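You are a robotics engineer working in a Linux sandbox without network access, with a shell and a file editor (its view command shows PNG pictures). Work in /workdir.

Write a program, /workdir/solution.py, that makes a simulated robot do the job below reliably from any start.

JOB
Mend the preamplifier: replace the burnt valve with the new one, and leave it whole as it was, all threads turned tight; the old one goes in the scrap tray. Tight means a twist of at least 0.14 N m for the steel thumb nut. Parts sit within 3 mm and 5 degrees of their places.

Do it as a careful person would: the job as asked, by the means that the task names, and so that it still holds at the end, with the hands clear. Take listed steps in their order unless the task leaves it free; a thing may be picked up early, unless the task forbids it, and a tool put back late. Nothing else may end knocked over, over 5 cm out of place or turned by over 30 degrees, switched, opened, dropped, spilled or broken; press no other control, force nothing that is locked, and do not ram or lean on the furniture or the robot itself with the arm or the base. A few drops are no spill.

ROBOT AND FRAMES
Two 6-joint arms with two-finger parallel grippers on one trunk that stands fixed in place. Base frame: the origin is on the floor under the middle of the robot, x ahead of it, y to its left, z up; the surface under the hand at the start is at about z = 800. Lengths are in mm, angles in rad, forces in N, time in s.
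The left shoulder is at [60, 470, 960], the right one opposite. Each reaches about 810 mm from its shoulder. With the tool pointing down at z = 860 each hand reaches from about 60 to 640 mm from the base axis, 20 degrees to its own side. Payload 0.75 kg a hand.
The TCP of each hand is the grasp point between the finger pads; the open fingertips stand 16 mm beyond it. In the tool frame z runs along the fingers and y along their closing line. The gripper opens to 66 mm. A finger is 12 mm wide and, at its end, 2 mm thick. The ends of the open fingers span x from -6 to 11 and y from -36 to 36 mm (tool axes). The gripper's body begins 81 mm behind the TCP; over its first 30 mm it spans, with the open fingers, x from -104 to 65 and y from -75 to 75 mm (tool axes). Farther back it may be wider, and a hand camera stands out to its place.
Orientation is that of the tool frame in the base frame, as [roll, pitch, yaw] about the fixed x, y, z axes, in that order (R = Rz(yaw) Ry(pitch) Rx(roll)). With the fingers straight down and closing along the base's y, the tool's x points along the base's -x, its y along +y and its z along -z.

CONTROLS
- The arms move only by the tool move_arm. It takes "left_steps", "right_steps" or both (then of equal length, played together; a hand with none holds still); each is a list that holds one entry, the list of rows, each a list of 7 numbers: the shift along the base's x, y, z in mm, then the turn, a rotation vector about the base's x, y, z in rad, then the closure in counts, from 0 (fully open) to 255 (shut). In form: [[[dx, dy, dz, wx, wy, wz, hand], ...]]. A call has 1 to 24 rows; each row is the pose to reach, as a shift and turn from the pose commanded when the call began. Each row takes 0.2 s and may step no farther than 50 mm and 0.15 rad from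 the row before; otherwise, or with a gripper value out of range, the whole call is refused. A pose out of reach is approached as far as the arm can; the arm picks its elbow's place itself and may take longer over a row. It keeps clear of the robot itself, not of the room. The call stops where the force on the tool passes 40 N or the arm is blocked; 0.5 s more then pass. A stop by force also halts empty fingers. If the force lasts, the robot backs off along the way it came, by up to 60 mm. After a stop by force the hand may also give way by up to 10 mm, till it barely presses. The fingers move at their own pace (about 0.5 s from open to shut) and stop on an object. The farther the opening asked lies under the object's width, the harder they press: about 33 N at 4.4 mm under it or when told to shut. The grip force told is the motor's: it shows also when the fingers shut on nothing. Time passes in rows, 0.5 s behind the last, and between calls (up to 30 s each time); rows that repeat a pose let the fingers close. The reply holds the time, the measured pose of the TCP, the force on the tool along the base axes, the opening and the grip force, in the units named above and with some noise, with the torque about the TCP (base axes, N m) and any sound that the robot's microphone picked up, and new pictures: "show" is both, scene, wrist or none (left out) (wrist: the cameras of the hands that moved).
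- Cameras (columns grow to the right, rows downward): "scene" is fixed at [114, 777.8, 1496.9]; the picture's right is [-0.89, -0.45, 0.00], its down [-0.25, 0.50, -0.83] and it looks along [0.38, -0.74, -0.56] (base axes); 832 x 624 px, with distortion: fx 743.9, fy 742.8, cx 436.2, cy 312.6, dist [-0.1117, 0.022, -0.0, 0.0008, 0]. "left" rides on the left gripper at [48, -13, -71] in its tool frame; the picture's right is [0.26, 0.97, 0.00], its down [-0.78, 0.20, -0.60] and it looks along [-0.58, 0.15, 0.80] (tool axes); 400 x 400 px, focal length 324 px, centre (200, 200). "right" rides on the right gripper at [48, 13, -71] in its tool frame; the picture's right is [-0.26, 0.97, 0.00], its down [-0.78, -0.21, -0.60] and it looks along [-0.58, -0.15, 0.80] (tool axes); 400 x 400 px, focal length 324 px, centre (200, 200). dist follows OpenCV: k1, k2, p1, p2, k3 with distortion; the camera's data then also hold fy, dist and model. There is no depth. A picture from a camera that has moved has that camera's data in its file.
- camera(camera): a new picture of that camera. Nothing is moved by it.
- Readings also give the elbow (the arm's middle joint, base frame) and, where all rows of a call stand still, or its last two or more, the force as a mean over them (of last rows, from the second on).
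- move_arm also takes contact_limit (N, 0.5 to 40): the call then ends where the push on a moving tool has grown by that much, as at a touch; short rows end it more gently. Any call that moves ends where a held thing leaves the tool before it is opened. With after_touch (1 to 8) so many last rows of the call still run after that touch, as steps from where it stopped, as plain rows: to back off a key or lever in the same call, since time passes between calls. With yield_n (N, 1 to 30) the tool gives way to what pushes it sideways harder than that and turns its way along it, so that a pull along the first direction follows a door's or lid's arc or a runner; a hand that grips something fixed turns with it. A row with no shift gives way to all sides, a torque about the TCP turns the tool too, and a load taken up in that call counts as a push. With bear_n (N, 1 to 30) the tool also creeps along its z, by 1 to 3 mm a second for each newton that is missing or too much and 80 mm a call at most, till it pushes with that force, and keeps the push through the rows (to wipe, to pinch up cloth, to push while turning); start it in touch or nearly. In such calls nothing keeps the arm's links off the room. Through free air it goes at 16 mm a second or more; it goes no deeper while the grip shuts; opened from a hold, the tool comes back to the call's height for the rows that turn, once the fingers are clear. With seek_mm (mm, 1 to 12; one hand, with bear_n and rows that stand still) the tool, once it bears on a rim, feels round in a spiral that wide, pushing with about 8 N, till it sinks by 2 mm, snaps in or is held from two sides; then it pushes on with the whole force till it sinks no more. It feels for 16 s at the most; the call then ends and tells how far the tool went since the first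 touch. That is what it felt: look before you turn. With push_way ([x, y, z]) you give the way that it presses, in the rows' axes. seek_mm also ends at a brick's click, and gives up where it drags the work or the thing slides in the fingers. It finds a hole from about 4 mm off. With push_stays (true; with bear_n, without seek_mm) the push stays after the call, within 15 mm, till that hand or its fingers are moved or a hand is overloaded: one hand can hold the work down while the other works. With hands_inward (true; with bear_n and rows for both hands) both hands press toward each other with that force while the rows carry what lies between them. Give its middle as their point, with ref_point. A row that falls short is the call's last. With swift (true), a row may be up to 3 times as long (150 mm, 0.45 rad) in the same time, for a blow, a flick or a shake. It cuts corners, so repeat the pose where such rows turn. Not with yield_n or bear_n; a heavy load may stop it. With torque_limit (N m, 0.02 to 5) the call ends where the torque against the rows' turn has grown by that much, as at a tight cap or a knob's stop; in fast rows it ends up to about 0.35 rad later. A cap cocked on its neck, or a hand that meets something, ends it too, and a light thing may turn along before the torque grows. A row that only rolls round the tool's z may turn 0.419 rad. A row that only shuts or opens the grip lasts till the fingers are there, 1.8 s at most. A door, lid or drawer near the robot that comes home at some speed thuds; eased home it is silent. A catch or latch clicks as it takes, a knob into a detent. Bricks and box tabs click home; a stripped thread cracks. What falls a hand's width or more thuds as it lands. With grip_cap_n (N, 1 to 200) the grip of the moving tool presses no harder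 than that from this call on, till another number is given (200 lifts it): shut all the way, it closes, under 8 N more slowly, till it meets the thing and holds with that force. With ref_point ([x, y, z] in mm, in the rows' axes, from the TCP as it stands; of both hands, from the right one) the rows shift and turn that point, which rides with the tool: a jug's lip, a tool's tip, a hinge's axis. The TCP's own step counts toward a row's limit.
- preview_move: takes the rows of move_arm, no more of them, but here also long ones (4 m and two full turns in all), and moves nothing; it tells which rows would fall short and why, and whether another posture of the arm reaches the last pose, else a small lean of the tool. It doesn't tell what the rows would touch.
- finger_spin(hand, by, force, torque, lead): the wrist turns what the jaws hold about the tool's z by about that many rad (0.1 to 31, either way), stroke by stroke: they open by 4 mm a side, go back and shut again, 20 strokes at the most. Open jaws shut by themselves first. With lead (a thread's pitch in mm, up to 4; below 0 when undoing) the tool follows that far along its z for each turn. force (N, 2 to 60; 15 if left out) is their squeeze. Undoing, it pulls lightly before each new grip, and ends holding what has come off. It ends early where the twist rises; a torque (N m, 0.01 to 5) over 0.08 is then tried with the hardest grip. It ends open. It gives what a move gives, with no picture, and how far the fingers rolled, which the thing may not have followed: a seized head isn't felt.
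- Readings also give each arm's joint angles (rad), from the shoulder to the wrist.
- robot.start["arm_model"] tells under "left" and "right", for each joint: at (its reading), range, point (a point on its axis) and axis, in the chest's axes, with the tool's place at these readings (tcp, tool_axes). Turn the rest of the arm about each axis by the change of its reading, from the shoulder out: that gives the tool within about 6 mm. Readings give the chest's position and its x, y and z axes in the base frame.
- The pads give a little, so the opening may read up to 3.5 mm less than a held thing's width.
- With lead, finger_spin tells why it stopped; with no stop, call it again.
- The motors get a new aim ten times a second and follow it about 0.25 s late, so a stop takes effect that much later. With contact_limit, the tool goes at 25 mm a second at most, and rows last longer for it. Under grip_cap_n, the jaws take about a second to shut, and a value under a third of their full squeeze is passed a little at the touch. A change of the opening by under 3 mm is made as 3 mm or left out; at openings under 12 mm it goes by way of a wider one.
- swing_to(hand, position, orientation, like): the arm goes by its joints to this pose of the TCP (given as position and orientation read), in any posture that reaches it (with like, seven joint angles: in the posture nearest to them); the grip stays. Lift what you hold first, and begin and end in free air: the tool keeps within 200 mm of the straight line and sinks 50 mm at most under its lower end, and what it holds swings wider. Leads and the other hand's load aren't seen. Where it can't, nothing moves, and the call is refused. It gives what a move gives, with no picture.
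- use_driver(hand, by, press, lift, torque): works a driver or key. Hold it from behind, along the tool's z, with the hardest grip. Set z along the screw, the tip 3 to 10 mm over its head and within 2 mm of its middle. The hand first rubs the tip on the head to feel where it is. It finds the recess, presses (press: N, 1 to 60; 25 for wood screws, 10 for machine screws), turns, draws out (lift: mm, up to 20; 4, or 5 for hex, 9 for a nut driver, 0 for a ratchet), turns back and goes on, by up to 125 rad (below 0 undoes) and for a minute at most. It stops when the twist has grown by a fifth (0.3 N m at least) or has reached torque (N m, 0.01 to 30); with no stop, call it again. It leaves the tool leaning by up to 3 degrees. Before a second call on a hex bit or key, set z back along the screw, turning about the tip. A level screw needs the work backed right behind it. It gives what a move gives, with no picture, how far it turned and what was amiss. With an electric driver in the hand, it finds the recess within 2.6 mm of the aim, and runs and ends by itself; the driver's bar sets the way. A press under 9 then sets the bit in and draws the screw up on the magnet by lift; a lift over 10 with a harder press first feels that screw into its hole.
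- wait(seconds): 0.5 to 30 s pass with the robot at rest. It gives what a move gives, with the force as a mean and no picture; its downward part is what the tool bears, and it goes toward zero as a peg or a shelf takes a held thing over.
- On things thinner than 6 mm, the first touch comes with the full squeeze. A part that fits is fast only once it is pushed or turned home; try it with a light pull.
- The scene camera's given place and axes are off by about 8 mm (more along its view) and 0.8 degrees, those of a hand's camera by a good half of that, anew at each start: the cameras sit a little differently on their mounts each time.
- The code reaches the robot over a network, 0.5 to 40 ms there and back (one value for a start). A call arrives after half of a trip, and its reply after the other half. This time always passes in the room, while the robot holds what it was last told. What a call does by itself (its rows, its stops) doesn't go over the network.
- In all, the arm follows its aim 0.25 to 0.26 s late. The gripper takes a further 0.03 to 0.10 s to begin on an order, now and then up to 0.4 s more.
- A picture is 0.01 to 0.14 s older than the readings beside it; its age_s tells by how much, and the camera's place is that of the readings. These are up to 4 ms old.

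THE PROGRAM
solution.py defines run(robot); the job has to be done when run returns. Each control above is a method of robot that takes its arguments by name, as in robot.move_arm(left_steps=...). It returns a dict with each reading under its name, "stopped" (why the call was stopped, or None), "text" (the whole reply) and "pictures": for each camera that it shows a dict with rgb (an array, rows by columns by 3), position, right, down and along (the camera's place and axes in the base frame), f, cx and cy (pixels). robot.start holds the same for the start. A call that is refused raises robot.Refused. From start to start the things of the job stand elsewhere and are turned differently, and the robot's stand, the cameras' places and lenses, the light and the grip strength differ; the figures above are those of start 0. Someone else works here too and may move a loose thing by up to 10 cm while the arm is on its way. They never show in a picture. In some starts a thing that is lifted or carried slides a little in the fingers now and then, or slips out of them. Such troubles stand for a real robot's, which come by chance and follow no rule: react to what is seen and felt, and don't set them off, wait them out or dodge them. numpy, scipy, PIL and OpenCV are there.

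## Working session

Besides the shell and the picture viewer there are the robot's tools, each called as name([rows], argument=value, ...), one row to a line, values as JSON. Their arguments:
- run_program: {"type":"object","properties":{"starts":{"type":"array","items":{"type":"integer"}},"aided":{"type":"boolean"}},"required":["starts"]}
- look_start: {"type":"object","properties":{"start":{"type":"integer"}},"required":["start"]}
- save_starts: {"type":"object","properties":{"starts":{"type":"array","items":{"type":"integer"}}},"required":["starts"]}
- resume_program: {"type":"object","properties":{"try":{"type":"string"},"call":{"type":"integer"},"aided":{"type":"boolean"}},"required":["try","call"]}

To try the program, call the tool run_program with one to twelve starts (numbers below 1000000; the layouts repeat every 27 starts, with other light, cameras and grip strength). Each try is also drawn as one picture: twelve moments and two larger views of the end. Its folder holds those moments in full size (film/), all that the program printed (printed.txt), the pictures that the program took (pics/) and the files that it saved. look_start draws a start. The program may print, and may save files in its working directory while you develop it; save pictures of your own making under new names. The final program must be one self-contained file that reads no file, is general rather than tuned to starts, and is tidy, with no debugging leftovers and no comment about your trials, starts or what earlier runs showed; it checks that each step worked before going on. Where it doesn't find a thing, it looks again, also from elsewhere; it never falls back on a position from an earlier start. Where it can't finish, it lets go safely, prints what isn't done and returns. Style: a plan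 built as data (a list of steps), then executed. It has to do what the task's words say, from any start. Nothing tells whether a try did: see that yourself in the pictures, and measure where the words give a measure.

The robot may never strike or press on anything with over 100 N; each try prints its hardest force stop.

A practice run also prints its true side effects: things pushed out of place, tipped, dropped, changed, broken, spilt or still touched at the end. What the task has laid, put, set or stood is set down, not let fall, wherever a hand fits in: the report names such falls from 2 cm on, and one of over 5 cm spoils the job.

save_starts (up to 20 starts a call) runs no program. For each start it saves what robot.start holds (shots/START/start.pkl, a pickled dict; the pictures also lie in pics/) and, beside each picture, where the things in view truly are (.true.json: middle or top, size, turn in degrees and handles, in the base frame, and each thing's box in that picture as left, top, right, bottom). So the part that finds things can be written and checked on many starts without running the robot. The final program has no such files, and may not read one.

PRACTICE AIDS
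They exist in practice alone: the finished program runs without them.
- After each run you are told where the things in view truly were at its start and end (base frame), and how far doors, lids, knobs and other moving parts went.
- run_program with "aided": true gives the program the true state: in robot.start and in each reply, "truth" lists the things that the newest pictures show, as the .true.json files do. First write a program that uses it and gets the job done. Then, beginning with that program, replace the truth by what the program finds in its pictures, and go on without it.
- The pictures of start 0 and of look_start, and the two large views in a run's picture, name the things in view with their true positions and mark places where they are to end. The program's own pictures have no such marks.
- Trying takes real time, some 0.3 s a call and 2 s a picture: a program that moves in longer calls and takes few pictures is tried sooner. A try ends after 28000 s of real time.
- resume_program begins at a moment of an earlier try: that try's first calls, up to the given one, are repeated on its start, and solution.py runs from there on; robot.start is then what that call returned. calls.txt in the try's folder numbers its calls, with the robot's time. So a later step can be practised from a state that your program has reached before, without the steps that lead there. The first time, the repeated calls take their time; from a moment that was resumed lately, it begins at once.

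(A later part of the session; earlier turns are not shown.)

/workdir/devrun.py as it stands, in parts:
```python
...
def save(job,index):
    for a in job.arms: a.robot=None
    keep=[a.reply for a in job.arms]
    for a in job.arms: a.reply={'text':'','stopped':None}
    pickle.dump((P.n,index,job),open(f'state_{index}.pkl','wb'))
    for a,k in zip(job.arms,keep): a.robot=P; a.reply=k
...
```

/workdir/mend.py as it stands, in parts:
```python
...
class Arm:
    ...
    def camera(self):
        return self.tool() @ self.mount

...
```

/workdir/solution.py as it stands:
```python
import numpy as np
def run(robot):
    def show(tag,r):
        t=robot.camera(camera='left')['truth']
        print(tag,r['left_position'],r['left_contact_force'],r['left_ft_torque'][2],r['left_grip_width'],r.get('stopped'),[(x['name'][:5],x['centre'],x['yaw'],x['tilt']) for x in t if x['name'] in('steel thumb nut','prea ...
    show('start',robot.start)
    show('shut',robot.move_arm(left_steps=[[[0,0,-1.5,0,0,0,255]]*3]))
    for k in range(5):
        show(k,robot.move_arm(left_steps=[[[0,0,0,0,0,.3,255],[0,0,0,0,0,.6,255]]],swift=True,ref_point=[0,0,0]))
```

```bash
cd /workdir; cat devrun.py fuzz.py res.sh build.sh dev_solution.py ed.py; ls
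```

```text
"""Dev harness: traces the job, saves overlays and per-step states."""
import sys,pickle,os,time,traceback
import numpy as np,cv2
import mend as M
np.set_printoptions(precision=1,suppress=True,linewidth=220)
def six(d): return np.round(d*[1,1,1,57.3,57.3,57.3],1)
class Proxy:
    def __init__(s,robot,n=0): s._r=robot; s.n=n; s.start=robot.start; s.Refused=robot.Refused; s.last=robot.start; s.truth={}; s.pics=0; s.drop=None
    def __getattr__(s,k):
        f=getattr(s._r,k)
        def g(**kw):
            dropped=False
            if s.drop and k=='move_arm':
                rows=next(v for n,v in kw.items() if n.endswith('_steps'))[0]
                if s.drop[0]<len(rows):
                    del rows[s.drop[0]+2:]
                    for row in rows[s.drop[0]:]: row[6]=float(s.drop[1])
                    rows+=[rows[-1]]*min(2,24-len(rows)); dropped=True; s.drop=None
                else: s.drop[0]-=len(rows)
            s.n+=1; r=f(**kw)
            if dropped: r['stopped']='DEV DROP'; JOB.busy[0].opening=66*(1-rows[-1][6]/255)
            s.last={**s.last,**{k:v for k,v in r.items() if k!='pictures' or v}}
            if 'truth' in r and r.get('pictures'): s.truth=r['truth']
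            for l in r['text'].split('\n'):
                if l.startswith(('heard','stopped')): log('   !',l[:170])
            return r
        return g
LOG=open('trace.txt','w'); P=None; JOB=None; LAST=[]
def log(*a):
    print(f"{P.n if P else 0:4d} {P.last['time_s'] if P else 0:5.0f}",*a,file=LOG,flush=True)
def overlay(view,shape,cam,tag):
    im=cv2.resize((255*(np.clip(np.exp(view.tone)-25,0,255)[...,::-1]/255.)**.65).astype(np.uint8),None,fx=2,fy=2,interpolation=cv2.INTER_CUBIC)
    o=M.Outline(view,shape,cam)
    if o.count:
        off,w=o.offsets(2)
        for p,d,ww in zip(o.pixels,off,w): cv2.circle(im,tuple(np.round(p*32-8).astype(int)),16,(0,255,0) if ww>0 and abs(d)<1 else (0,0,255),-1,cv2.LINE_AA,4)
    os.makedirs('ov',exist_ok=True); cv2.imwrite(f'ov/{P.n:04d}_{tag}.jpg',im,[1,85])
def tr(name):
    """True pose of the named thing relative to the chassis' socket (aided runs)."""
    T=P.truth if isinstance(P.truth,list) else P.truth.get('things',[])
    key={'left nut':'steel thumb nut','right nut':'steel thumb nut','guard':'valve guard','can':'screening can','tray':'scrap tray'}.get(name,name)
    return [(t['centre'],t['yaw'],t['tilt']) for t in T if t['name']==key and 'centre' in t]
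def held_error(arm):
    """True middle of the held thing less its estimate, in the amplifier's frame; and its true tilt."""
    T=tr(arm.held.name); C=tr('tall valve')
    if not T: return None
    if len(C)==2: ORIGIN[:]=[M.upright(*np.mean([c[0][:2] for c in C],0),0,np.radians(C[0][1]+90))]
    if not ORIGIN: return None
    k=arm.held.kind; est=M.moved(arm.tool()@arm.hold,(0,0,{14:7,17:8,60:30,53:26.5}[k.height]))
    t=min(T,key=lambda t:M.norm(M.moved(M.inv(ORIGIN[0]),t[0])-est)); return M.moved(M.inv(ORIGIN[0]),t[0])-est,t[2]
ORIGIN=[]; DROPS=[]
def true_mid(part):
    C=tr('tall valve')
    if len(C)==2: ORIGIN[:]=[M.upright(*np.mean([c[0][:2] for c in C],0),0,np.radians(C[0][1]+90))]
    return [(M.moved(M.inv(ORIGIN[0]),t[0]).round().tolist(),t[2]) for t in tr(part.name)] if ORIGIN else None
def keep(view,part,cam,ext,**more):
    arm=JOB.busy[0]
    pickle.dump(dict(n=P.n,cam=cam,name=part.name,pic=P.last['pictures'][arm.side],hidden=np.packbits(view.hidden),true=true_mid(part),**more),open(f'ov/{P.n:04d}.{ext}','wb'))
def wrap(cls,name,after):
    f=getattr(cls,name)
    def g(*a,**k):
        pre=after(None,a,k,True); r=f(*a,**k); after(r,a,k,False,pre); return r
    setattr(cls,name,g)
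def hooks():
    def sight(r,a,k,first,pre=None):
        if first: return a[0].tool()
        r=LAST[0]; log('  sight',a[0].side,round(r.support,2),r.count,six(M.between(a[0].tool(),pre)),'at',a[0].tool()[:3,3]); overlay(a[1],a[2],r.frame,'amp')
        pickle.dump(dict(n=P.n,side=a[0].side,cam=a[0].camera(),fit=r,hidden=np.packbits(a[1].hidden),pic=P.last['pictures'][a[0].side],mounted=[t.name for t in JOB.things.values() if t.state=='mounted']),open(f'ov/{P.n:04d}.amp','wb'))
    wrap(M.Arm,'sight',sight)
    def camera(r,a,k,first,pre=None):
        if not first: LAST[:]=[r]
    wrap(M,'fit_camera',camera)
    def slide(r,a,k,first,pre=None):
        if first: return
        arm=JOB.busy[0]; foot=M.upright(z=-arm.held.kind.pinch)
        log('  slide',f'{r.support:.2f} {six(M.between(M.inv(a[3])@r.frame@foot,foot))}','err',held_error(arm)); overlay(a[0],a[1],M.inv(r.frame)@a[2],'slide')
        pickle.dump(dict(n=P.n,mount=a[2],guess=a[3],name=arm.held.name,width=float(arm.width),pic=P.last['pictures'][arm.side],hidden=np.packbits(a[0].hidden),truth=P.truth,tool=arm.tool()),open(f'ov/{P.n:04d}.slide','wb'))
    wrap(M,'fit_slide',slide)
    def thing(r,a,k,first,pre=None):
        if first: return
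        if a[4]==4: return
        d=M.between(r.frame,a[3]); log('  thing',round(r.support,2),r.count,six(d),'mid',a[1].middle(r.frame),'lean',round(M.lean_of(r.frame)*57.3),true_mid(a[1]) if a[1].state in ('lost','fallen') else '')
        overlay(a[0],a[1].shape,M.inv(r.frame)@a[2],'thing'+('B' if os.path.exists(f'ov/{P.n:04d}_thing.jpg') else ''))
        keep(a[0],a[1],a[2],'pkl' if not os.path.exists(f'ov/{P.n:04d}.pkl') else 'pklB',guess=a[3],frame=r.frame)
    wrap(M,'fit_part',thing)
    def likely(r,a,k,first,pre=None):
        if first: return time.time()
        log('  likely',round(time.time()-pre,1),[(a[1].middle(p).round().tolist(),round(M.lean_of(p)*57.3)) for p in r[:1]],true_mid(a[1])); keep(a[0],a[1],a[2],'search',things=JOB.things)
    wrap(M,'likely_places',likely)
    def covered(r,a,k,first,pre=None):
        if not first: log('  covered',round(r,3))
    wrap(M,'share_covered',covered)
    follow0=M.Arm.follow
    def dropping(arm,path,opening=None):
        if arm.held and len(path)>8 and DROPS and DROPS[0][0]==arm.held.name and JOB.step>=DROPS[0][1] and M.norm(M.between(arm.tool(path[-1]),arm.tool())[:2])>60:
            P.drop=[max(1,int(DROPS.pop(0)[2]*len(path))),255*max(0,1-(arm.width+12)/66)]
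        return follow0(arm,path,opening)
    M.Arm.follow=dropping
    def trim(r,a,k,first,pre=None):
        pt=a[2] if len(a)>2 else M.PINCH; e=six(M.between(a[0].tool()@pt,a[1]@pt))
        if first: return e,P.n
        if P.n>pre[1] and k.get('yaw_tolerance')!=1: log('  trim',pre[0],'->',e,P.n-pre[1],r)
    wrap(M.Arm,'trim',trim)
    def follow(r,a,k,first,pre=None):
        if first: return a[0].aim.copy(),a[0].joints.copy()
        arm=a[0]; pickle.dump(dict(n=P.n,side=arm.side,path=np.array(a[1]),aim0=pre[0],q0=pre[1],aim=arm.aim,q=arm.joints,load=arm.load(),held=arm.held and arm.held.name),open('follow.pkl','ab'))
    wrap(M.Arm,'follow',follow)
    def send(r,a,k,first,pre=None):
        if first: return a[0].aim.copy(),a[0].joints.copy()
        arm=a[0]; pickle.dump(dict(n=P.n,side=arm.side,aims=np.array(a[1]),aim0=pre[0],q0=pre[1],aim=arm.aim,q=arm.joints,load=arm.load(),stop=r,width=float(arm.width),t=P.last['time_s']),open('send.pkl','ab'))
    wrap(M.Arm,'send',send)
    def pull(r,a,k,first,pre=None):
        if not first: log('  pull',a[2],(a[0].tool()@M.PINCH)[:3,3],a[0].force,a[0].width,'lifting',round(a[0].lifting(),1))
    wrap(M.Arm,'pull',pull)
    def roll(r,a,k,first,pre=None):
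        if not first and a[2]==0: log('  roll',round(a[1],3),'STOP' if r else '',k.get('pace',''),(a[0].tool()@M.PINCH)[:3,3],a[0].force,'twist',round(a[0].twist(),2),a[0].width,'q6',round(a[0].joints[5],3))
    wrap(M.Arm,'roll',roll)
    def land(r,a,k,first,pre=None):
        if not first: log('  land',round(a[1],1),six(M.between(a[0].tool()@a[0].hold,a[0].held.seat))[:3] if a[0].held else '',a[0].force)
    wrap(M.Arm,'land',land)
    def touch(r,a,k,first,pre=None):
        if not first: log('  touch',round(r,1),six(M.between(M.inv(a[3])@a[1].tool()@a[1].hold,np.eye(4))),'seat',(a[1].tool()@a[1].hold)[:2,3]-a[2].seat[:2,3])
    wrap(M.Job,'touch',touch)
    def mount(r,a,k,first,pre=None):
        if first: return a[0].mount
        log('  mount',six(M.between(a[0].mount,pre)))
    wrap(M.Arm,'fit_mount',mount)
    for n in 'take shut lift release set_down unscrew unplug hover enter settle screw_down tighten'.split():
        def step(r,a,k,first,pre=None,n=n):
            arm,t=a[1],a[2]
            if not first: log(' ',n,t.name,arm.side,'pinch',(arm.tool()@M.PINCH)[:3,3],'yaw',round(M.heading(-arm.tool()[:,0])*57.3),'tilt',round(np.degrees(np.arccos(-(arm.tool()@M.PINCH)[2,2]))),arm.force,arm.width,tr(t.name) if n in('set_down','take') else '')
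        wrap(M.Job,n,step)
    def tray(r,a,k,first,pre=None):
        if not first: log('  tray',r[1],None if r[0] is None else (r[0][:3,3],round(M.heading(r[0][:,0])*57.3)),tr('tray'))
    wrap(M,'red_tray',tray)
    init=M.Mishap.__init__
    def mishap(s,*a): init(s,*a); log('MISHAP',*a)
    M.Mishap.__init__=mishap
def save(job,index):
    for a in job.arms: a.robot=None
    keep=[a.reply for a in job.arms]
    for a in job.arms: a.reply={'text':'','stopped':None}
    pickle.dump((P.n,index,job),open(f'state_{index}.pkl','wb'))
    for a,k in zip(job.arms,keep): a.robot=P; a.reply=k
def run(robot,resume=None,until=99,script=None,attempts=3,drops=()):
    global P,JOB
    hooks(); index=0; DROPS[:]=drops
    if resume:
        n,index,job=pickle.load(open(f'/workdir/runs/{resume[0]}/state_{resume[1]}.pkl','rb')); P=Proxy(robot,n)
        for a in job.arms:
            a.robot=P
            if not hasattr(a,'extra_sag'): a.extra_sag,a.aim_doubt,a.friction=np.zeros(6),M.spread([1]*3,[.003]*3,[0.003]*6),np.full((2,6),.85)
        for t in job.things.values():
            if t.kind: t.kind=M.things_of_the_job()[t.name].kind; t.shape=t.kind.shape
        job.things['amplifier'].shape=M.chassis_shape(); job.tries=0; job.things.setdefault('stand',M.Thing('stand',M.stand_shape(),job.left.base)); job.things.pop('leaflet',None); job.things.setdefault('bench',M.things_of_the_job()['bench'])
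    else: P=Proxy(robot); job=M.Job(P)
    JOB=job; M.ATTEMPTS=attempts; t0=time.time()
    try:
        if script: script(job); index=until=-1
        for i in range(index,min(until,len(M.PLAN))):
            job.step=i; save(job,i); log('STEP',i,*M.PLAN[i])
            if not job.attempt(*M.PLAN[i]):
                print('NOT DONE',M.PLAN[i]); job.give_up(); break
        else: save(job,99); print('DONE')
    except Exception: print(traceback.format_exc()[-200:]); log(traceback.format_exc())
    print('calls',P.n,'time',P.last['time_s'],'real',round(time.time()-t0))
import numpy as np, mend as M, devrun as D
def make(names,seed):
    def script(job):
        rng=np.random.default_rng(seed); job.step=0; dead=set()
        for name in names:
            if name in dead: continue
            part=job.things[name]; D.log('TRIAL',name); n0=D.P.n
            try:
                arm=job.fetch(part,[part.seat]); seat=job.best_turn(arm,part,part.seat,arm.hold); hover=M.raised(seat,part.kind.draw+16)@M.inv(arm.hold)
                if rng.random()<.5:
                    D.DROPS[:]=[(name,0,rng.uniform(.3,.9))]; job.travel(arm,hover)
                else:
                    job.travel(arm,hover); D.DROPS[:]=[(name,0,rng.uniform(.15,.7))]; job.set_down(arm,part)
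            except M.Mishap: pass
            D.DROPS[:]=[]; job.back_off(job.busy[0]); job.survey(job.busy[0]); at=part.middle(part.place).round(); true=D.true_mid(part)
            ok=job.attempt('take_off',name); print(name,'lost at',at,'true',true,'OK' if ok else 'FAILED',D.P.n-n0)
            if not ok: dead.add(name); job.back_off(job.busy[0]); part.state='lost'
    return script
#!/bin/bash
# usage: res.sh run step [until] ; prints the call to resume at
cd /workdir; ./build.sh
cat > solution.py <<F
import sys; sys.path.insert(0,'/workdir')
def run(robot):
    import devrun
    devrun.run(robot,resume=('$1',$2),until=${3:-99},attempts=${4:-3})
F
grep "STEP $2 " runs/$1/trace.txt
#!/bin/bash
cd /workdir && cat src/[0-9]*.py > mend.py && python3 -m py_compile mend.py
import sys; sys.path.insert(0,'/workdir')
def run(robot):
    import devrun
    devrun.run(robot,attempts=2)
def sub(p,a,b):
    import glob
    p=glob.glob(f'/workdir/src/{p}*.py')[0] if p.isdigit() else p
    s=open(p).read(); assert s.count(a)==1,(p,a,s.count(a)); open(p,'w').write(s.replace(a,b))
def block(p,start,end,new):
    """Replace from the line holding `start` up to (not including) `end`."""
    import glob
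    p=glob.glob(f'/workdir/src/{p}*.py')[0]; s=open(p).read(); assert s.count(start)==1,(start,s.count(start))
    i=s.index(start); j=s.index(end,i+len(start)) if end else len(s); open(p,'w').write(s[:i]+new+s[j:])
__pycache__
arm.py
ba.py
build.sh
cal.py
dev.py
dev_solution.py
devrun.py
dims.py
e1.py
e2.py
e3.py
e4.py
ed.py
fing.py
fits.pkl
fits2.pkl
fuzz.py
hand_cams.pkl
id.pkl
kin.py
mend.py
model.py
mont.py
pics
plot.py
res.sh
runs
sag.pkl
shots
sim1.py
sim2.py
sk.py
solution.py
src
src_before_search
start0
summ.py
t1.py
t10.py
t11.py
t2.py
t20.py
t21.py
t22.py
t23.py
t24.py
t25.py
t26.py
t27.py
t28.py
t29.py
t3.py
t30.py
t31.py
t32.py
t4.py
t40.py
t40h.py
t41.py
t42.py
t43.py
t44.py
t45.py
t46.py
t5.py
t50.py
t51.py
t52.py
t53.py
t54.py
t55.py
t56.py
t57.py
t58.py
t59.py
t6.py
t60.py
t61.py
t62.py
t7.py
t70.py
t71.py
t72.py
t73.py
t74.py
t75.py
t8.py
t9.py
v
valveviews.pkl
vis.py
zoom.py
```

```bash
cd /workdir; ./build.sh; cp mend.py solution.py; cat t75.py; cat t70.py
```

```text
import pickle,sys,numpy as np,cv2,glob
from mend import *
from ba import draw,sheet
T=things_of_the_job()
def get(f):
    d=pickle.load(open(f,'rb')); v=View(d['pic']); v.hidden=np.unpackbits(d['hidden'])[:160000].reshape(400,400).copy(); return d,v,T[d['name']]
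if __name__=='__main__':
    ims=[]
    for a in sys.argv[1:]:
        run,ns=a.split(':')
        for n in ns.split(','):
            ext='pklB' if n.endswith('B') else 'pkl'; d,v,p=get(f'runs/{run}/ov/{int(n.rstrip("Br")):04d}.{ext}'); eye=inv(d['frame'])@d['cam']; c=(0,0,p.kind.height/2)
            r=int(324/norm(eye[:3,3]-c)*max(20,p.kind.height*.65))
            ims.append(draw(v,Shape() if n.endswith('r') else p.shape,eye,c,r,260))
    sheet(ims,min(5,len(ims)))
import pickle,glob,sys,time,numpy as np,cv2
from mend import *
np.set_printoptions(precision=1,suppress=True,linewidth=200)
def load(f):
    d=pickle.load(open(f,'rb')); v=View(d['pic']); v.hidden=np.unpackbits(d['hidden'])[:160000].reshape(400,400).copy()
    T=things_of_the_job(); sh=Shape()
    for n in d['mounted']: sh.include(T[n].shape,T[n].place if n!='new valve' else T[n].seat)
    return d,v,sh
if __name__=='__main__':
  for n in ('0016','0018','0034','0036'):
    d,v,sh=load(f'runs/037_start3/ov/{n}.amp'); f=d['fit']; prior=inv(spread([20]*3,[.1]*3)); c=np.array([0,0,890.])
    print(n,round(f.support,2),f.frame[:3,3])
    for ax in range(3):
        for a in (-.1,-.05,.05,.1):
            st=about(c,np.eye(3)[ax]*a)@f.frame
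            g=align(lambda at:[Outline(v,sh,at)],f.frame,prior,(8,6,5,4,3,2,2),st)
            print('  ',ax,a,round(g.support,2),between(g.frame,f.frame)*[1,1,1,57,57,57])
```

run_program(starts=[27,33])

```text
start 27: the program ran to its end; ended at 1040 s after 700 calls; force stops 0; side effects: none; picture: runs/043_start27/film.png
truly, at the start (base frame, mm): valve guard middle [440.0, 115.0, 933.0], turned -90.0 degrees; tall valve middle [440.0, 165.0, 898.0], turned -90.0 degrees; tall valve middle [440.0, 65.0, 898.0], turned -90.0 degrees; new valve middle [360.0, -95.0, 846.0], turned 90.0 degrees; screening can middle [440.0, 115.0, 891.0], turned -90.0 degrees; steel thumb nut middle [440.0, 205.0, 949.0], turned -90.0 degrees; steel thumb nut middle [440.0, 25.0, 949.0], turned -90.0 degrees; burnt valve middle [440.0, 115.0, 889.0], turned -90.0 degrees; scrap tray top [450.0, -124.0, 819.0], turned 130.0 degrees; preamplifier chassis middle [464.0, 115.0, 884.0], turned -90.0 degrees; repair board middle [430.0, 145.0, 813.0], turned -90.0 degrees; scrap tray middle [450.0, -124.0, 828.0], turned 130.0 degrees
truly, at the end (base frame, mm): valve guard middle [432.0, 119.0, 933.0], turned -91.0 degrees; tall valve middle [434.0, 169.0, 898.0], turned -91.0 degrees; tall valve middle [432.0, 69.0, 898.0], turned -91.0 degrees; new valve middle [433.0, 119.0, 889.0], turned 150.0 degrees; screening can middle [433.0, 119.0, 891.0], turned -75.0 degrees; steel thumb nut middle [435.0, 209.0, 949.0], turned -27.0 degrees; steel thumb nut middle [431.0, 29.0, 949.0], turned -84.0 degrees; map sheet middle [400.0, -580.0, 800.0], its own corners [[505.0, -431.0, 800.0], [295.0, -431.0, 800.0], [295.0, -728.0, 800.0], [505.0, -728.0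, 800.0]], 100% lying open
The preamplifier is mended.

start 33: the program ran to its end; ended at 1076 s after 721 calls; force stops 0; side effects: none; picture: runs/043_start33/film.png
truly, at the start (base frame, mm): valve guard middle [390.0, 65.0, 933.0], turned -90.0 degrees; tall valve middle [390.0, 115.0, 898.0], turned -90.0 degrees; tall valve middle [390.0, 15.0, 898.0], turned -90.0 degrees; new valve middle [310.0, -145.0, 846.0], turned 90.0 degrees; screening can middle [390.0, 65.0, 891.0], turned -90.0 degrees; steel thumb nut middle [390.0, 155.0, 949.0], turned -90.0 degrees; steel thumb nut middle [390.0, -25.0, 949.0], turned -90.0 degrees; burnt valve middle [390.0, 65.0, 889.0], turned -90.0 degrees; scrap tray top [405.0, -128.0, 819.0], turned -164.0 degrees; scrap tray middle [405.0, -128.0, 828.0], turned -164.0 degrees; preamplifier chassis middle [414.0, 65.0, 884.0], turned -90.0 degrees; repair board middle [380.0, 95.0, 813.0], turned -90.0 degrees; preamplifier leaflet middle [647.0, 217.0, 933.0], turned -93.0 degrees
truly, at the end (base frame, mm): valve guard middle [391.0, 64.0, 933.0], turned -92.0 degrees; tall valve middle [393.0, 114.0, 898.0], turned -92.0 degrees; tall valve middle [390.0, 14.0, 898.0], turned -92.0 degrees; new valve middle [391.0, 64.0, 889.0], turned 88.0 degrees; screening can middle [391.0, 64.0, 891.0], turned -95.0 degrees; steel thumb nut middle [394.0, 154.0, 949.0], turned -41.0 degrees; steel thumb nut middle [388.0, -26.0, 949.0], turned -23.0 degrees; burnt valve middle [407.0, -128.0, 829.0], turned 89.0 degrees; scrap tray top [405.0, -128.0, 819.0], turned -164.0 degrees; map sheet middle [350.0, -630.0, 800.0], its own corners [[455.0, -481.0, 800.0], [245.0, -481.0, 800.0],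 [245.0, -778.0, 800.0], [455.0, -778.0, 800.0]], 100% lying open; loan card middle [580.0, 500.0, 801.0], turned -180.0 degrees; scrap tray middle [405.0, -128.0, 828.0], turned -164.0 degrees
truly, parts that move: label printer print key slides from 0 (shut) to 3 (open) mm: -0 at the start, -0 to -0 on the way, -0 at the end
take_off right nut: stopped in row 3 (right hand): the held thing left the tool; the commanded pose is now the measured one
The preamplifier is mended.
```

```bash
cd /workdir; ls runs/043_start27 runs/043_start27/film; cat runs/043_start27/printed.txt; tail -5 runs/043_start27/calls.txt | cut -c1-300; python3 -c "
from PIL import Image
im=Image.open('runs/043_start27/film.png'); print(im.size); im.thumbnail((1100,1100)); im.save('v/a.png')"
```

```text
runs/043_start27:
calls.txt
film
film.png
pics
printed.txt
solution.py

runs/043_start27/film:
00_0s.png
01_41s.png
02_83s.png
03_125s.png
04_174s.png
05_241s.png
06_373s.png
07_523s.png
08_682s.png
09_801s.png
10_937s.png
11_1040s.png
The preamplifier is mended.
696 1030.8 s move_arm
697 1032.1 s move_arm
698 1035.7 s move_arm
699 1035.7 s camera
700 1040.3 s move_arm
(1280, 1000)
```

View /workdir/v/a.png

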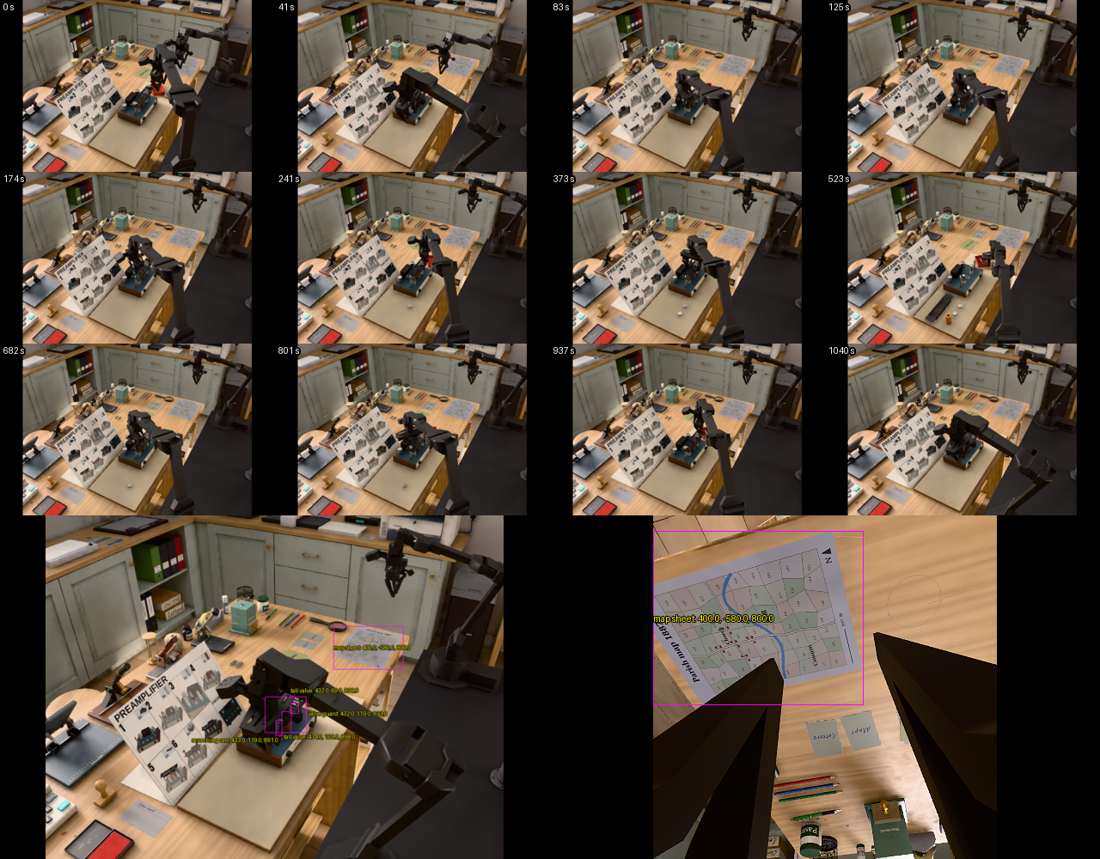

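```bash
cd /workdir; ls -d runs/04[12]*; cat runs/042*/solution.py; cat runs/041*/solution.py | head -20; grep -n "TRIAL\|MISHAP" runs/041*/trace.txt | cut -c1-170; cat runs/041*/printed.txt
```

```text
runs/041_start13
runs/042_start13
import numpy as np
def run(robot):
    def show(tag,r):
        t=robot.camera(camera='left')['truth']
        print(tag,r['left_position'],r['left_contact_force'],r['left_ft_torque'][2],r['left_grip_width'],r.get('stopped'),[(x['name'][:5],x['centre'],x['yaw'],x['tilt']) for x in t if x['name'] in('steel thumb nut','preamplifier chassis') and x['centre'][2]>850])
    show('start',robot.start)
    show('shut',robot.move_arm(left_steps=[[[0,0,-1.5,0,0,0,255]]*3]))
    for k in range(5):
        show(k,robot.move_arm(left_steps=[[[0,0,0,0,0,.3,255],[0,0,0,0,0,.6,255]]],swift=True,ref_point=[0,0,0]))
import sys; sys.path.insert(0,'/workdir')
def run(robot):
    import devrun,fuzz
    devrun.run(robot,resume=('037_start13',6),attempts=2,script=fuzz.make(['can','left nut','new valve','can','right nut','new valve','guard'],1))
1: 305   469 TRIAL can
9: 319   499 MISHAP DEV DROP
36: 356   555 TRIAL left nut
44: 366   572 MISHAP DEV DROP
63: 388   610 MISHAP stopped in row 8 (left hand): the held thing left the tool; the commanded pose is now the measured one
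83: 425   654 TRIAL new valve
92: 444   684 MISHAP DEV DROP
139: 495   817 MISHAP no hand can get at the new valve
141: 500   824 MISHAP no hand can get at the new valve
142: 503   828 TRIAL can
150: 519   855 MISHAP DEV DROP
167: 541   901 MISHAP no hand can get at the can
169: 547   911 MISHAP no hand can get at the can
170: 550   915 TRIAL right nut
177: 562   937 MISHAP DEV DROP
207: 603  1000 TRIAL guard
210: 606  1007 MISHAP the guard is not where it was
217: 621  1041 MISHAP no hand can get at the guard
219: 627  1052 MISHAP no hand can get at the guard
can lost at [-51. 192. 986.] true [([-50.0, 190.0, 845.0], 0)] OK 51
take_off left nut: stopped in row 8 (left hand): the held thing left the tool; the commanded pose is now the measured one
left nut lost at [  0.  90. 980.] true [([0.0, 90.0, 954.0], 0), ([-100.0, 250.0, 822.0], 0)] OK 69
take_off new valve: no hand can get at the new valve
take_off new valve: no hand can get at the new valve
new valve lost at [-26. -67. 988.] true [([-38.0, -56.0, 871.0], 90)] FAILED 75
take_off can: no hand can get at the can
take_off can: no hand can get at the can
can lost at [ -23.   97. 1006.] true [([-308.0, 147.0, 14.0], 90)] FAILED 44
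right nut lost at [ -4. -64. 981.] true [([-0.0, -90.0, 954.0], 0)] OK 53
take_off guard: no hand can get at the guard
take_off guard: no hand can get at the guard
guard lost at [ 43. 242. 823.] true [([110.0, 258.0, 823.0], 0)] FAILED 24
DONE
calls 630 time 1055.5 real 495
```

```bash
cd /workdir; cut -c1-200 runs/042*/trace.txt | head -60; cat runs/042*/printed.txt
```

```text
start [484.5, 255.5, 967.7] [4.1, -2.5, 1.3] -0.01 30.7 None [('steel', [486.0, 255.0, 954.0], 12.0, 0), ('pream', [510.0, 165.0, 884.0], -90.0, 0)]
shut [485.3, 255.4, 967.6] [6.7, -2.7, 5.3] -0.02 20.8 None [('steel', [486.0, 255.0, 954.0], 12.0, 0), ('pream', [510.0, 165.0, 884.0], -90.0, 0)]
0 [486.3, 254.1, 967.1] [14.0, -6.4, 6.4] -0.4 20.5 None [('steel', [486.0, 255.0, 954.0], 14.0, 0), ('pream', [510.0, 165.0, 884.0], -90.0, 0)]
1 [487.4, 254.6, 966.4] [14.3, -7.1, 4.4] -0.39 19.6 None [('steel', [486.0, 255.0, 954.0], 14.0, 0), ('pream', [510.0, 165.0, 884.0], -90.0, 0)]
2 [487.8, 256.1, 966.4] [5.2, -1.7, 0.3] -0.05 20.2 None [('steel', [486.0, 255.0, 954.0], 14.0, 0), ('pream', [510.0, 165.0, 884.0], -90.0, 0)]
3 [485.4, 256.4, 966.2] [-1.1, 1.3, 0.0] -0.19 20.9 None [('steel', [486.0, 255.0, 954.0], 14.0, 0), ('pream', [510.0, 165.0, 884.0], -90.0, 0)]
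4 [479.1, 248.2, 967.1] [-15.3, 3.7, -2.5] 0.01 14.6 None [('steel', [486.0, 255.0, 954.0], 6.0, 0), ('pream', [510.0, 165.0, 884.0], -90.0, 0)]cut: 'runs/042*/trace.txt': No such file or directory
```

```bash
cd /workdir; ls runs/042_start13; wc -l runs/042_start13/calls.txt; tail -16 runs/042_start13/calls.txt | head -5; sed -n 36,82p runs/041_start13/trace.txt | cut -c1-190; sed -n 177,206p runs/041_start13/trace.txt | cut -c1-190
```

```text
calls.txt
film
film.png
pics
printed.txt
solution.py
400 runs/042_start13/calls.txt
385 604.4 s move_arm
386 606.1 s move_arm
387 607.3 s move_arm
388 607.3 s camera
389 608.4 s move_arm
 356   555 TRIAL left nut
 358   559   sight left 0.58 86 [-0.   0.1 -0.  -0.   0.  -0. ] at [-97.  189.2 888.5]
 358   559   thing 0.6 85 [-0.5 -1.5  0.3 -0.  -0.   0. ] mid [-100.6  187.3  822.7] lean 0 
 360   560   thing 0.82 85 [-0.3 -0.3  0.6  0.  -0.   0. ] mid [-100.9  187.   823.2] lean 0 
 362   563   trim [ 1.  -0.3  2.6 -0.1 -0.3 -0.3] -> [ 0.  -0.1  0.1  0.   0.1 -0.3] 1 True
 363   564   take left nut left pinch [-101.9  187.3  827.9] yaw 0 tilt 0 [-5.1  1.4 -0.6] 31.0 [([386.0, 353.0, 822.0], 38.0, 0), ([385.0, 415.0, 822.0], -4.0, 0)]
 364   565   shut left nut left pinch [-101.8  187.1  828. ] yaw 0 tilt 0 [-2.4  1.   0.1] 20.7 
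 365   566   lift left nut left pinch [-103.9  187.6  847.6] yaw 0 tilt 1 [-0.3  0.  -7.6] 20.7 
 366   572 MISHAP DEV DROP
 371   577   sight left 0.79 388 [ 0.  -0.3  0.2 -0.  -0.  -0.1] at [ -30.8   -6.5 1055.6]
 373   580   sight left 0.81 273 [-0.1  0.3 -0.1  0.   0.  -0. ] at [  -2.8   86.9 1023.3]
 373   580   thing 0.55 85 [ 0.  -0.3  0.6 -0.3 -0.4  0. ] mid [ -0.   89.7 951.6] lean 0 [([0.0, 90.0, 954.0], 0), ([-100.0, 250.0, 822.0], 0)]
 373   580   thing 0.52 70 [ 0.9 -0.7  0.4  0.2 -0.1  0. ] mid [  0.9  89.4 951.4] lean 180 [([0.0, 90.0, 954.0], 0), ([-100.0, 250.0, 822.0], 0)]
 375   585   sight left 0.73 356 [ 1.   0.6  0.2 -0.  -0.  -0. ] at [  -2.9   92.6 1023.6]
 375   585   thing 0.49 85 [-0.6  0.1  0.6 -0.4 -0.7  0. ] mid [ -0.8  89.9 952.2] lean 1 [([0.0, 90.0, 954.0], 0), ([-100.0, 250.0, 822.0], 0)]
 375   585   thing 0.45 70 [-2.6 -0.6  0.2 -0.2 -0.2 -0. ] mid [ -1.6  88.7 951.6] lean 180 [([0.0, 90.0, 954.0], 0), ([-100.0, 250.0, 822.0], 0)]
 378   595   sight left 0.75 203 [-0.4 -0.8 -0.1 -0.   0.  -0. ] at [  -0.7   89.3 1023.5]
 378   595   thing 0.44 84 [0.8 0.7 0.5 0.3 0.1 0. ] mid [  0.1  90.6 952.8] lean 1 [([0.0, 90.0, 954.0], 0), ([-100.0, 250.0, 822.0], 0)]
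 378   595   thing 0.49 70 [ 1.6  2.8  0.6  0.2 -0.4  0. ] mid [  0.   91.6 952.3] lean 179 [([0.0, 90.0, 954.0], 0), ([-100.0, 250.0, 822.0], 0)]
 380   600   sight left 0.78 335 [-0.3  0.4 -0.3  0.   0.  -0. ] at [   1.2   90.3 1019.8]
 380   600   thing 0.58 85 [-0.1 -0.2  0.1 -0.  -0.   0. ] mid [  0.   90.3 952.9] lean 0 
 382   601   sight left 0.8 233 [-0. -0.  0. -0. -0. -0.] at [  1.9  89.7 982.8]
 382   601   thing 0.55 85 [ 0.  -0.   0.1  0.  -0.   0. ] mid [  0.1  90.3 953. ] lean 0 
 384   604   trim [-0.4  0.1  3.1 -0.2 -0.1 -0.1] -> [ 0.1 -0.2  0.2 -0.1  0.1 -0.1] 1 True
 385   604   take left nut left pinch [  0.1  90.  957.3] yaw -26 tilt 0 [ 5.2 -1.3  1.4] 30.7 [([486.0, 255.0, 954.0], 12.0, 0), ([385.0, 415.0, 822.0], -4.0, 0)]
 388   610    ! stopped in row 8 (left hand): the held thing left the tool; the commanded pose is now the measured one
 388   610   roll 3.142 STOP  [  4.6  94.3 957.7] [ 6.4 -3.9  1.7] twist 0.01 0.0 q6 0.515
 388   610 MISHAP stopped in row 8 (left hand): the held thing left the tool; the commanded pose is now the measured one
 393   615   sight left 0.76 436 [ 7.  -2.8  0.1 -0.  -0.  -4.1] at [ -23.4   -9.9 1055. ]
 395   618   sight left 0.71 333 [ 0.  -0.1 -0.   0.   0.  -0. ] at [   1.9   87.6 1019.7]
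 395   618   thing 0.59 84 [-0.8 -0.6  0.2  0.  -0.   0. ] mid [ -0.7  89.8 953.2] lean 0 
 397   620   sight left 0.79 231 [-0.  -0.2 -0.   0.  -0.  -0. ] at [  2.4  87.3 982.9]
 397   620   thing 0.61 84 [-0.1  0.1  0.3 -0.   0.   0. ] mid [ -0.8  89.9 953.5] lean 0 
 399   622   trim [ 1.2 -1.3 -0.8 -0.1 -0.5 -0.1] -> [ 0.2 -0.   0.6  0.1 -0.1 -0.1] 2 True
 407   631   trim [ 0.7 -0.1  3.   0.1 -0.1 -0.1] -> [-0.3  0.6 -0.3  0.2  0.1 -0.1] 7 True
 408   632   take left nut left pinch [ -1.1  90.4 957.7] yaw -31 tilt 0 [ 8.9 -4.4  2.6] 30.7 [([472.0, 260.0, 954.0], 22.0, 0), ([385.0, 415.0, 822.0], -4.0, 0)]
 411   637   roll 3.142   [  1.2  91.  959.7] [ 4.7 -2.5  5.3] twist -0.03 20.7 q6 1.562
 412   638   shut left nut left pinch [  1.   91.1 959.7] yaw 56 tilt 0 [2.4 0.1 3.4] 20.7 
 413   639   pull 8 [  2.   90.9 962.8] [ 1.7 -0.5 -6.6] 20.7 lifting 7.4
 414   640   pull 10 [  2.   90.8 964.7] [ 2.7 -1.5 -5.8] 20.7 lifting 7.2
 415   640   pull 12 [  2.8  90.4 969.2] [ 1.7 -1.  -5.9] 20.7 lifting 6.8
 415   640   unscrew left nut left pinch [  2.8  90.4 969.2] yaw 56 tilt 1 [ 1.7 -1.  -5.9] 20.7 
 416   642   lift left nut left pinch [  2.   91.4 980.2] yaw 56 tilt 1 [ 2.7 -1.3 -6. ] 20.7 
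 419   649   slide 0.63 [-0.6 -0.   0.5  0.  -0.2  0. ] err (array([ 1.1, -0.8, -0.5]), 1)
 424   654   release left nut left pinch [-47.2 310.2 848.1] yaw 15 tilt 0 [ 0.5 -0.4 -6.8] 30.7 
 425   654   thing 0.72 84 [-0.6  0.2  0.6  0.  -0.   0. ] mid [-49.6 310.1 822.6] lean 0 
 425   654   set_down left nut left pinch [-47.5 310.7 848. ] yaw 15 tilt 0 [ 0.5 -0.4 -6.8] 30.7 [([408.0, 476.0, 822.0], 161.0, 0), ([385.0, 415.0, 822.0], -4.0, 0)]
 562   937 MISHAP DEV DROP
 567   942   sight left 0.79 396 [-0.2 -0.1 -0.   0.   0.  -0. ] at [ -30.    -5.9 1058.3]
 569   945   sight left 0.79 180 [ 0.4  0.2  0.   0.  -0.   0. ] at [ -10.6  -84.1 1017.1]
 569   945   thing 0.51 85 [ 0.4 -0.9  0.6 -0.4 -0.8 -0. ] mid [  0.3 -90.8 951.6] lean 1 [([-0.0, -90.0, 954.0], 0)]
 569   945   thing 0.48 71 [ 1.7 -1.8  0.5  0.1 -0.4  0. ] mid [  1.8 -91.8 951.5] lean 180 [([-0.0, -90.0, 954.0], 0)]
 571   950   sight left 0.69 162 [ 0.6 -0.1 -0.1  0.   0.   0. ] at [ -11.   -80.9 1021.9]
 571   950   thing 0.58 84 [-0.9  0.4  0.5 -0.8 -0.2 -0. ] mid [ -0.7 -90.4 952.1] lean 2 [([-0.0, -90.0, 954.0], 0)]
 571   950   thing 0.55 71 [-2.5  0.2  0.3 -0.2  0.3 -0. ] mid [ -0.7 -91.6 951.8] lean 180 [([-0.0, -90.0, 954.0], 0)]
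 574   960   sight left 0.78 443 [-0.3 -0.4 -0.   0.   0.  -0. ] at [  -6.7  -84.  1012. ]
 574   960   thing 0.58 84 [ 0.8 -0.1  0.8  0.7  0.2  0. ] mid [  0.2 -90.5 952.9] lean 1 [([-0.0, -90.0, 954.0], 0)]
 574   960   thing 0.43 70 [ 1.3  2.3  0.3 -0.3 -0.1 -0. ] mid [  0.6 -89.3 952.1] lean 180 [([-0.0, -90.0, 954.0], 0)]
 576   965   sight left 0.77 235 [ 0.   0.2 -0.1  0.   0.   0. ] at [  -4.3  -85.5 1023. ]
 576   965   thing 0.6 85 [-0.2 -0.1  0.2 -0.  -0.   0. ] mid [  0.1 -90.7 953.1] lean 0 
 578   967   sight left 0.76 180 [ 0.1 -0.  -0.1  0.   0.   0. ] at [ -1.1 -90.5 982.4]
 578   967   thing 0.69 85 [-0.1  0.2  0.3 -0.  -0.   0. ] mid [ -0.1 -90.5 953.4] lean 0 
 579   968   trim [-0.1 -0.9 -2.6  0.   0.1  0.1] -> [ 0.4 -0.1 -0.5 -0.1 -0.   0.1] 1 True
 583   973   trim [-1.5  0.3 -1.2  0.2  0.  -0.1] -> [-0.  -0.2 -0.6  0.2 -0.1 -0.1] 3 True
 584   974   take right nut left pinch [  0.2 -91.3 957.8] yaw -46 tilt 8 [ 5.4 -5.1  1.4] 30.5 [([484.0, 80.0, 954.0], -38.0, 0)]
 586   977   roll 2.094   [ -5.7 -91.6 956.2] [-3.2  2.3  4.8] twist -0.01 20.5 q6 1.047
 589   982   roll 2.094   [  0.7 -90.2 958.1] [-2.3  1.9  4.6] twist -0.2 21.4 q6 1.031
 590   983   shut right nut left pinch [  0.7 -90.2 958.1] yaw 10 tilt 7 [-6.3  6.   1. ] 21.3 
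 591   984   pull 8 [  1.  -90.3 963.7] [-11.1  11.7  -6.3] 21.1 lifting 0.1
 592   985   pull 10 [  4.3 -93.1 971.1] [ 18.1 -16.8   2.7] 21.0 lifting 6.7
 592   985   unscrew right nut left pinch [  4.3 -93.1 971.1] yaw 11 tilt 9 [ 18.1 -16.8   2.7] 21.0 
 593   986   lift right nut left pinch [  3.3 -93.  978.9] yaw 11 tilt 9 [-18.6  15.3  -7.6] 21.0 
 596   993   slide 0.59 [-0.4 -0.   0.   0.   0.   0. ] err (array([ 1.8,  0.4, -0.5]), 3)
 598   995   trim [ 1.2  0.   2.3 -0.2 -0.4  0. ] -> [ 0.5  0.1  0.4 -0.1 -0.2 -0.2] 1 True
 602  1000   release right nut left pinch [-45.6 191.4 848.7] yaw 0 tilt 5 [ 0.2 -0.2 -6.5] 30.6 
 603  1000   thing 0.76 85 [-0.5 -0.1  0.7  0.  -0.   0. ] mid [-48.1 190.5 822.7] lean 0 
 603  1000   set_down right nut left pinch [-46.1 191.5 848.5] yaw 0 tilt 5 [ 0.2 -0.2 -6.5] 30.6 [([418.0, 357.0, 822.0], -50.0, 0)]
```

```bash
cd /workdir; cat > solution.py <<'F'
import numpy as np
def run(robot):
    def show(tag,r):
        t=robot.camera(camera='left')['truth']
        print(tag,r['left_position'],r['left_contact_force'],r['left_ft_torque'][2],r['left_grip_width'],r.get('stopped'),[(x['name'][:5],x['centre'],x['yaw'],x['tilt']) for x in t if x['name'] in('steel thumb nut',) and x['centre'][2]>850])
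    show('shut',robot.move_arm(left_steps=[[[0,0,-1.5,0,0,0,255]]*3]))
    show('up',robot.move_arm(left_steps=[[[0,0,5,0,0,0,255]]*2]))
    show('up',robot.move_arm(left_steps=[[[0,0,4,0,0,0,255]]*2]))
    show('up',robot.move_arm(left_steps=[[[0,0,3,0,0,0,255]]*2]))
    show('down',robot.move_arm(left_steps=[[[0,0,-12,0,0,0,255]]*2]))
    for k in (-1,-1,-1,1,1,1,1,1):
        show(k,robot.move_arm(left_steps=[[[0,0,0,0,0,.15*k,255],[0,0,0,0,0,.3*k,255]]],swift=True,ref_point=[0,0,0]))
F
```

```text
(no output)
```

resume_program(try="041_start13", call=385, aided=true)

```text
start 13: the program ran to its end; ended at 617 s after 26 calls; force stops 0; side effects: guard nut is still touched; picture: runs/044_start13/film.png
truly, at the start (base frame, mm): valve guard middle [490.0, 165.0, 933.0], turned -90.0 degrees; tall valve middle [490.0, 215.0, 898.0], turned -90.0 degrees; tall valve middle [490.0, 115.0, 898.0], turned -90.0 degrees; new valve middle [410.0, -45.0, 846.0], turned 90.0 degrees; screening can middle [490.0, 165.0, 891.0], turned -90.0 degrees; steel thumb nut middle [490.0, 255.0, 949.0], turned -90.0 degrees; steel thumb nut middle [490.0, 75.0, 949.0], turned -90.0 degrees; scrap tray top [504.0, -68.0, 819.0], turned 81.0 degrees; preamplifier chassis middle [514.0, 165.0, 884.0], turned -90.0 degrees; repair board middle [480.0, 195.0, 813.0], turned -90.0 degrees; scrap tray middle [504.0, -68.0, 828.0], turned 81.0 degrees; preamplifier leaflet middle [739.0, 309.0, 933.0], turned -90.0 degrees
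truly, at the end (base frame, mm): valve guard middle [507.0, 415.0, 823.0], turned -91.0 degrees; tall valve middle [486.0, 215.0, 898.0], turned -91.0 degrees; tall valve middle [485.0, 115.0, 898.0], turned -91.0 degrees; screening can middle [438.0, 356.0, 845.0], turned -62.0 degrees; steel thumb nut middle [487.0, 255.0, 954.0], turned 31.0 degrees; steel thumb nut middle [385.0, 415.0, 822.0], turned -4.0 degrees; preamplifier chassis middle [510.0, 165.0, 884.0], turned -91.0 degrees; repair board middle [480.0, 195.0, 813.0], turned -90.0 degrees; preamplifier leaflet middle [739.0, 309.0, 933.0], turned -90.0 degrees; scrap tray middle [504.0, -68.0, 828.0], turned 81.0 degrees; map sheet middle [450.0, -530.0, 800.0], its own corners [[555.0, -381.0, 800.0], [345.0, -381.0, 800.0], [345.0, -678.0, 800.0], [555.0, -678.0, 800.0]], 100% lying open; loan card middle [680.0, 600.0, 801.0], turned -180.0 degrees
shut [487.5, 256.0, 967.7] [-1.4, 0.0, 1.0] -0.02 20.7 None [('steel', [486.0, 255.0, 954.0], 12.0, 0)]
up [487.4, 256.0, 967.8] [-3.7, 1.2, -6.8] -0.05 20.7 None [('steel', [486.0, 255.0, 954.0], 12.0, 0)]
up [487.2, 256.3, 970.8] [-5.9, 2.4, -6.2] -0.01 20.7 None [('steel', [486.0, 256.0, 957.0], 12.0, 0)]
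up [487.2, 256.2, 972.6] [-5.9, 2.6, -4.8] -0.03 20.7 None [('steel', [486.0, 256.0, 959.0], 12.0, 0)]
down [488.4, 255.8, 969.0] [3.9, -1.3, 3.5] 0.04 20.6 None [('steel', [487.0, 255.0, 955.0], 9.0, 1)]
-1 [488.0, 255.4, 967.8] [-3.7, 1.4, -0.5] 0.03 20.5 None [('steel', [486.0, 255.0, 954.0], -8.0, 0)]
-1 [487.2, 255.1, 967.8] [-10.1, 4.3, -5.0] 0.05 20.5 None [('steel', [486.0, 255.0, 954.0], -25.0, 0)]
-1 [486.7, 254.8, 967.8] [-11.5, 5.0, -4.7] 0.01 20.5 None [('steel', [486.0, 255.0, 954.0], -42.0, 0)]
1 [487.3, 255.0, 967.7] [-7.3, 3.0, -1.2] -0.03 20.5 None [('steel', [486.0, 255.0, 954.0], -26.0, 0)]
1 [487.7, 255.4, 967.9] [2.1, -0.7, 3.9] -0.02 20.5 None [('steel', [486.0, 255.0, 954.0], -8.0, 0)]
1 [488.7, 255.8, 967.5] [10.6, -4.1, 7.2] -0.03 20.5 None [('steel', [487.0, 255.0, 954.0], 8.0, 0)]
1 [489.7, 256.1, 967.3] [10.8, -4.8, 8.2] -0.02 19.6 None [('steel', [487.0, 255.0, 954.0], 15.0, 0)]
1 [489.6, 257.0, 967.3] [5.0, -1.3, 4.0] -0.03 19.5 None [('steel', [487.0, 255.0, 954.0], 31.0, 0)]
```

```bash
cd /workdir; for f in runs/0[23]*/trace.txt; do grep -H -B3 "MISHAP.*\(left the tool\|no longer\|did not come\)" $f | cut -c1-150 | grep -v "sight\|^--" | sed 's/runs.//; s/.trace.txt//'; done | head -60; ls runs | tr '\n' ' '
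```

```text
024_start0- 220   357    ! stopped in row 7 (left hand): the held thing left the tool; the commanded pose is now the measured one
024_start0- 220   357   roll 2.094 [  4.9 -88.4 967.4] [ 7.1 -7.9  4.1] twist 0.03 0.0 q6 0.801
024_start0: 220   357 MISHAP stopped in row 7 (left hand): the held thing left the tool; the commanded pose is now the measured one
029_start19- 183   309   lift right nut left pinch [ -0.3 -94.3 979.9] yaw 39 tilt 3 [ 0.9 -2.  -6.9] 20.8 
029_start19- 184   313    ! heard: thud
029_start19- 184   313    ! stopped in row 14 (left hand): the held thing left the tool; the commanded pose is now the measured one
029_start19: 184   313 MISHAP stopped in row 14 (left hand): the held thing left the tool; the commanded pose is now the measured one
036_start0- 657   974   roll -2.094  [ -1.1 -90.1 954.5] [-4.7  5.9  0.5] twist 0.02 20.9 q6 -1.047
036_start0- 660   982    ! stopped in row 7 (left hand): the held thing left the tool; the commanded pose is now the measured one
036_start0- 660   982   roll -2.094 STOP [ -2.1 -89.7 965. ] [ 8.8 -9.5  4.7] twist -0.0 0.0 q6 -1.069
036_start0: 660   982 MISHAP stopped in row 7 (left hand): the held thing left the tool; the commanded pose is now the measured one
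037_start18- 381   590   shut guard left pinch [ 19.8 245.3 826.8] yaw -90 tilt 0 [ 2.  -0.5 -0.9] 51.0 
037_start18- 382   591   lift guard left pinch [ 18.  246.1 847. ] yaw -90 tilt 1 [-0.2 -0.4 -8.2] 51.0 
037_start18- 383   594    ! stopped in row 7 (left hand): the held thing left the tool; the commanded pose is now the measured one
037_start18: 383   594 MISHAP stopped in row 7 (left hand): the held thing left the tool; the commanded pose is now the measured one
037_start24-  93   164   lift left nut left pinch [  1.8  92.3 976.3] yaw 68 tilt 1 [ 0.5  0.1 -6.6] 19.5 
037_start24-  94   168    ! heard: thud
037_start24-  94   168    ! stopped in row 14 (left hand): the held thing left the tool; the commanded pose is now the measured one
037_start24:  94   168 MISHAP stopped in row 14 (left hand): the held thing left the tool; the commanded pose is now the measured one
003_start0 004_start19 005_start19 005_start5 005_start8 006_start19 007_start19 008_start19 009_start19 010_start19 011_start19 012_start19 013_start19 014_start19 015_start19 016_start19 017_start19 018_start19 019_start19 020_start19 021_start19 022_start0 022_start18 022_start19 022_start6 023_start24 024_start0 024_start13 024_start18 024_start19 024_start24 024_start6 025_start19 026_start19 027_start19 028_start19 029_start0 029_start19 029_start24 029_start6 030_start13 030_start19 030_start24 030_start6 031_start13 032_start19 033_start6 034_start6 035_start24 036_start0 037_start13 037_start18 037_start24 037_start3 038_start18 039_start18 040_start18 041_start13 042_start13 043_start27 043_start33 044_start13 
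```

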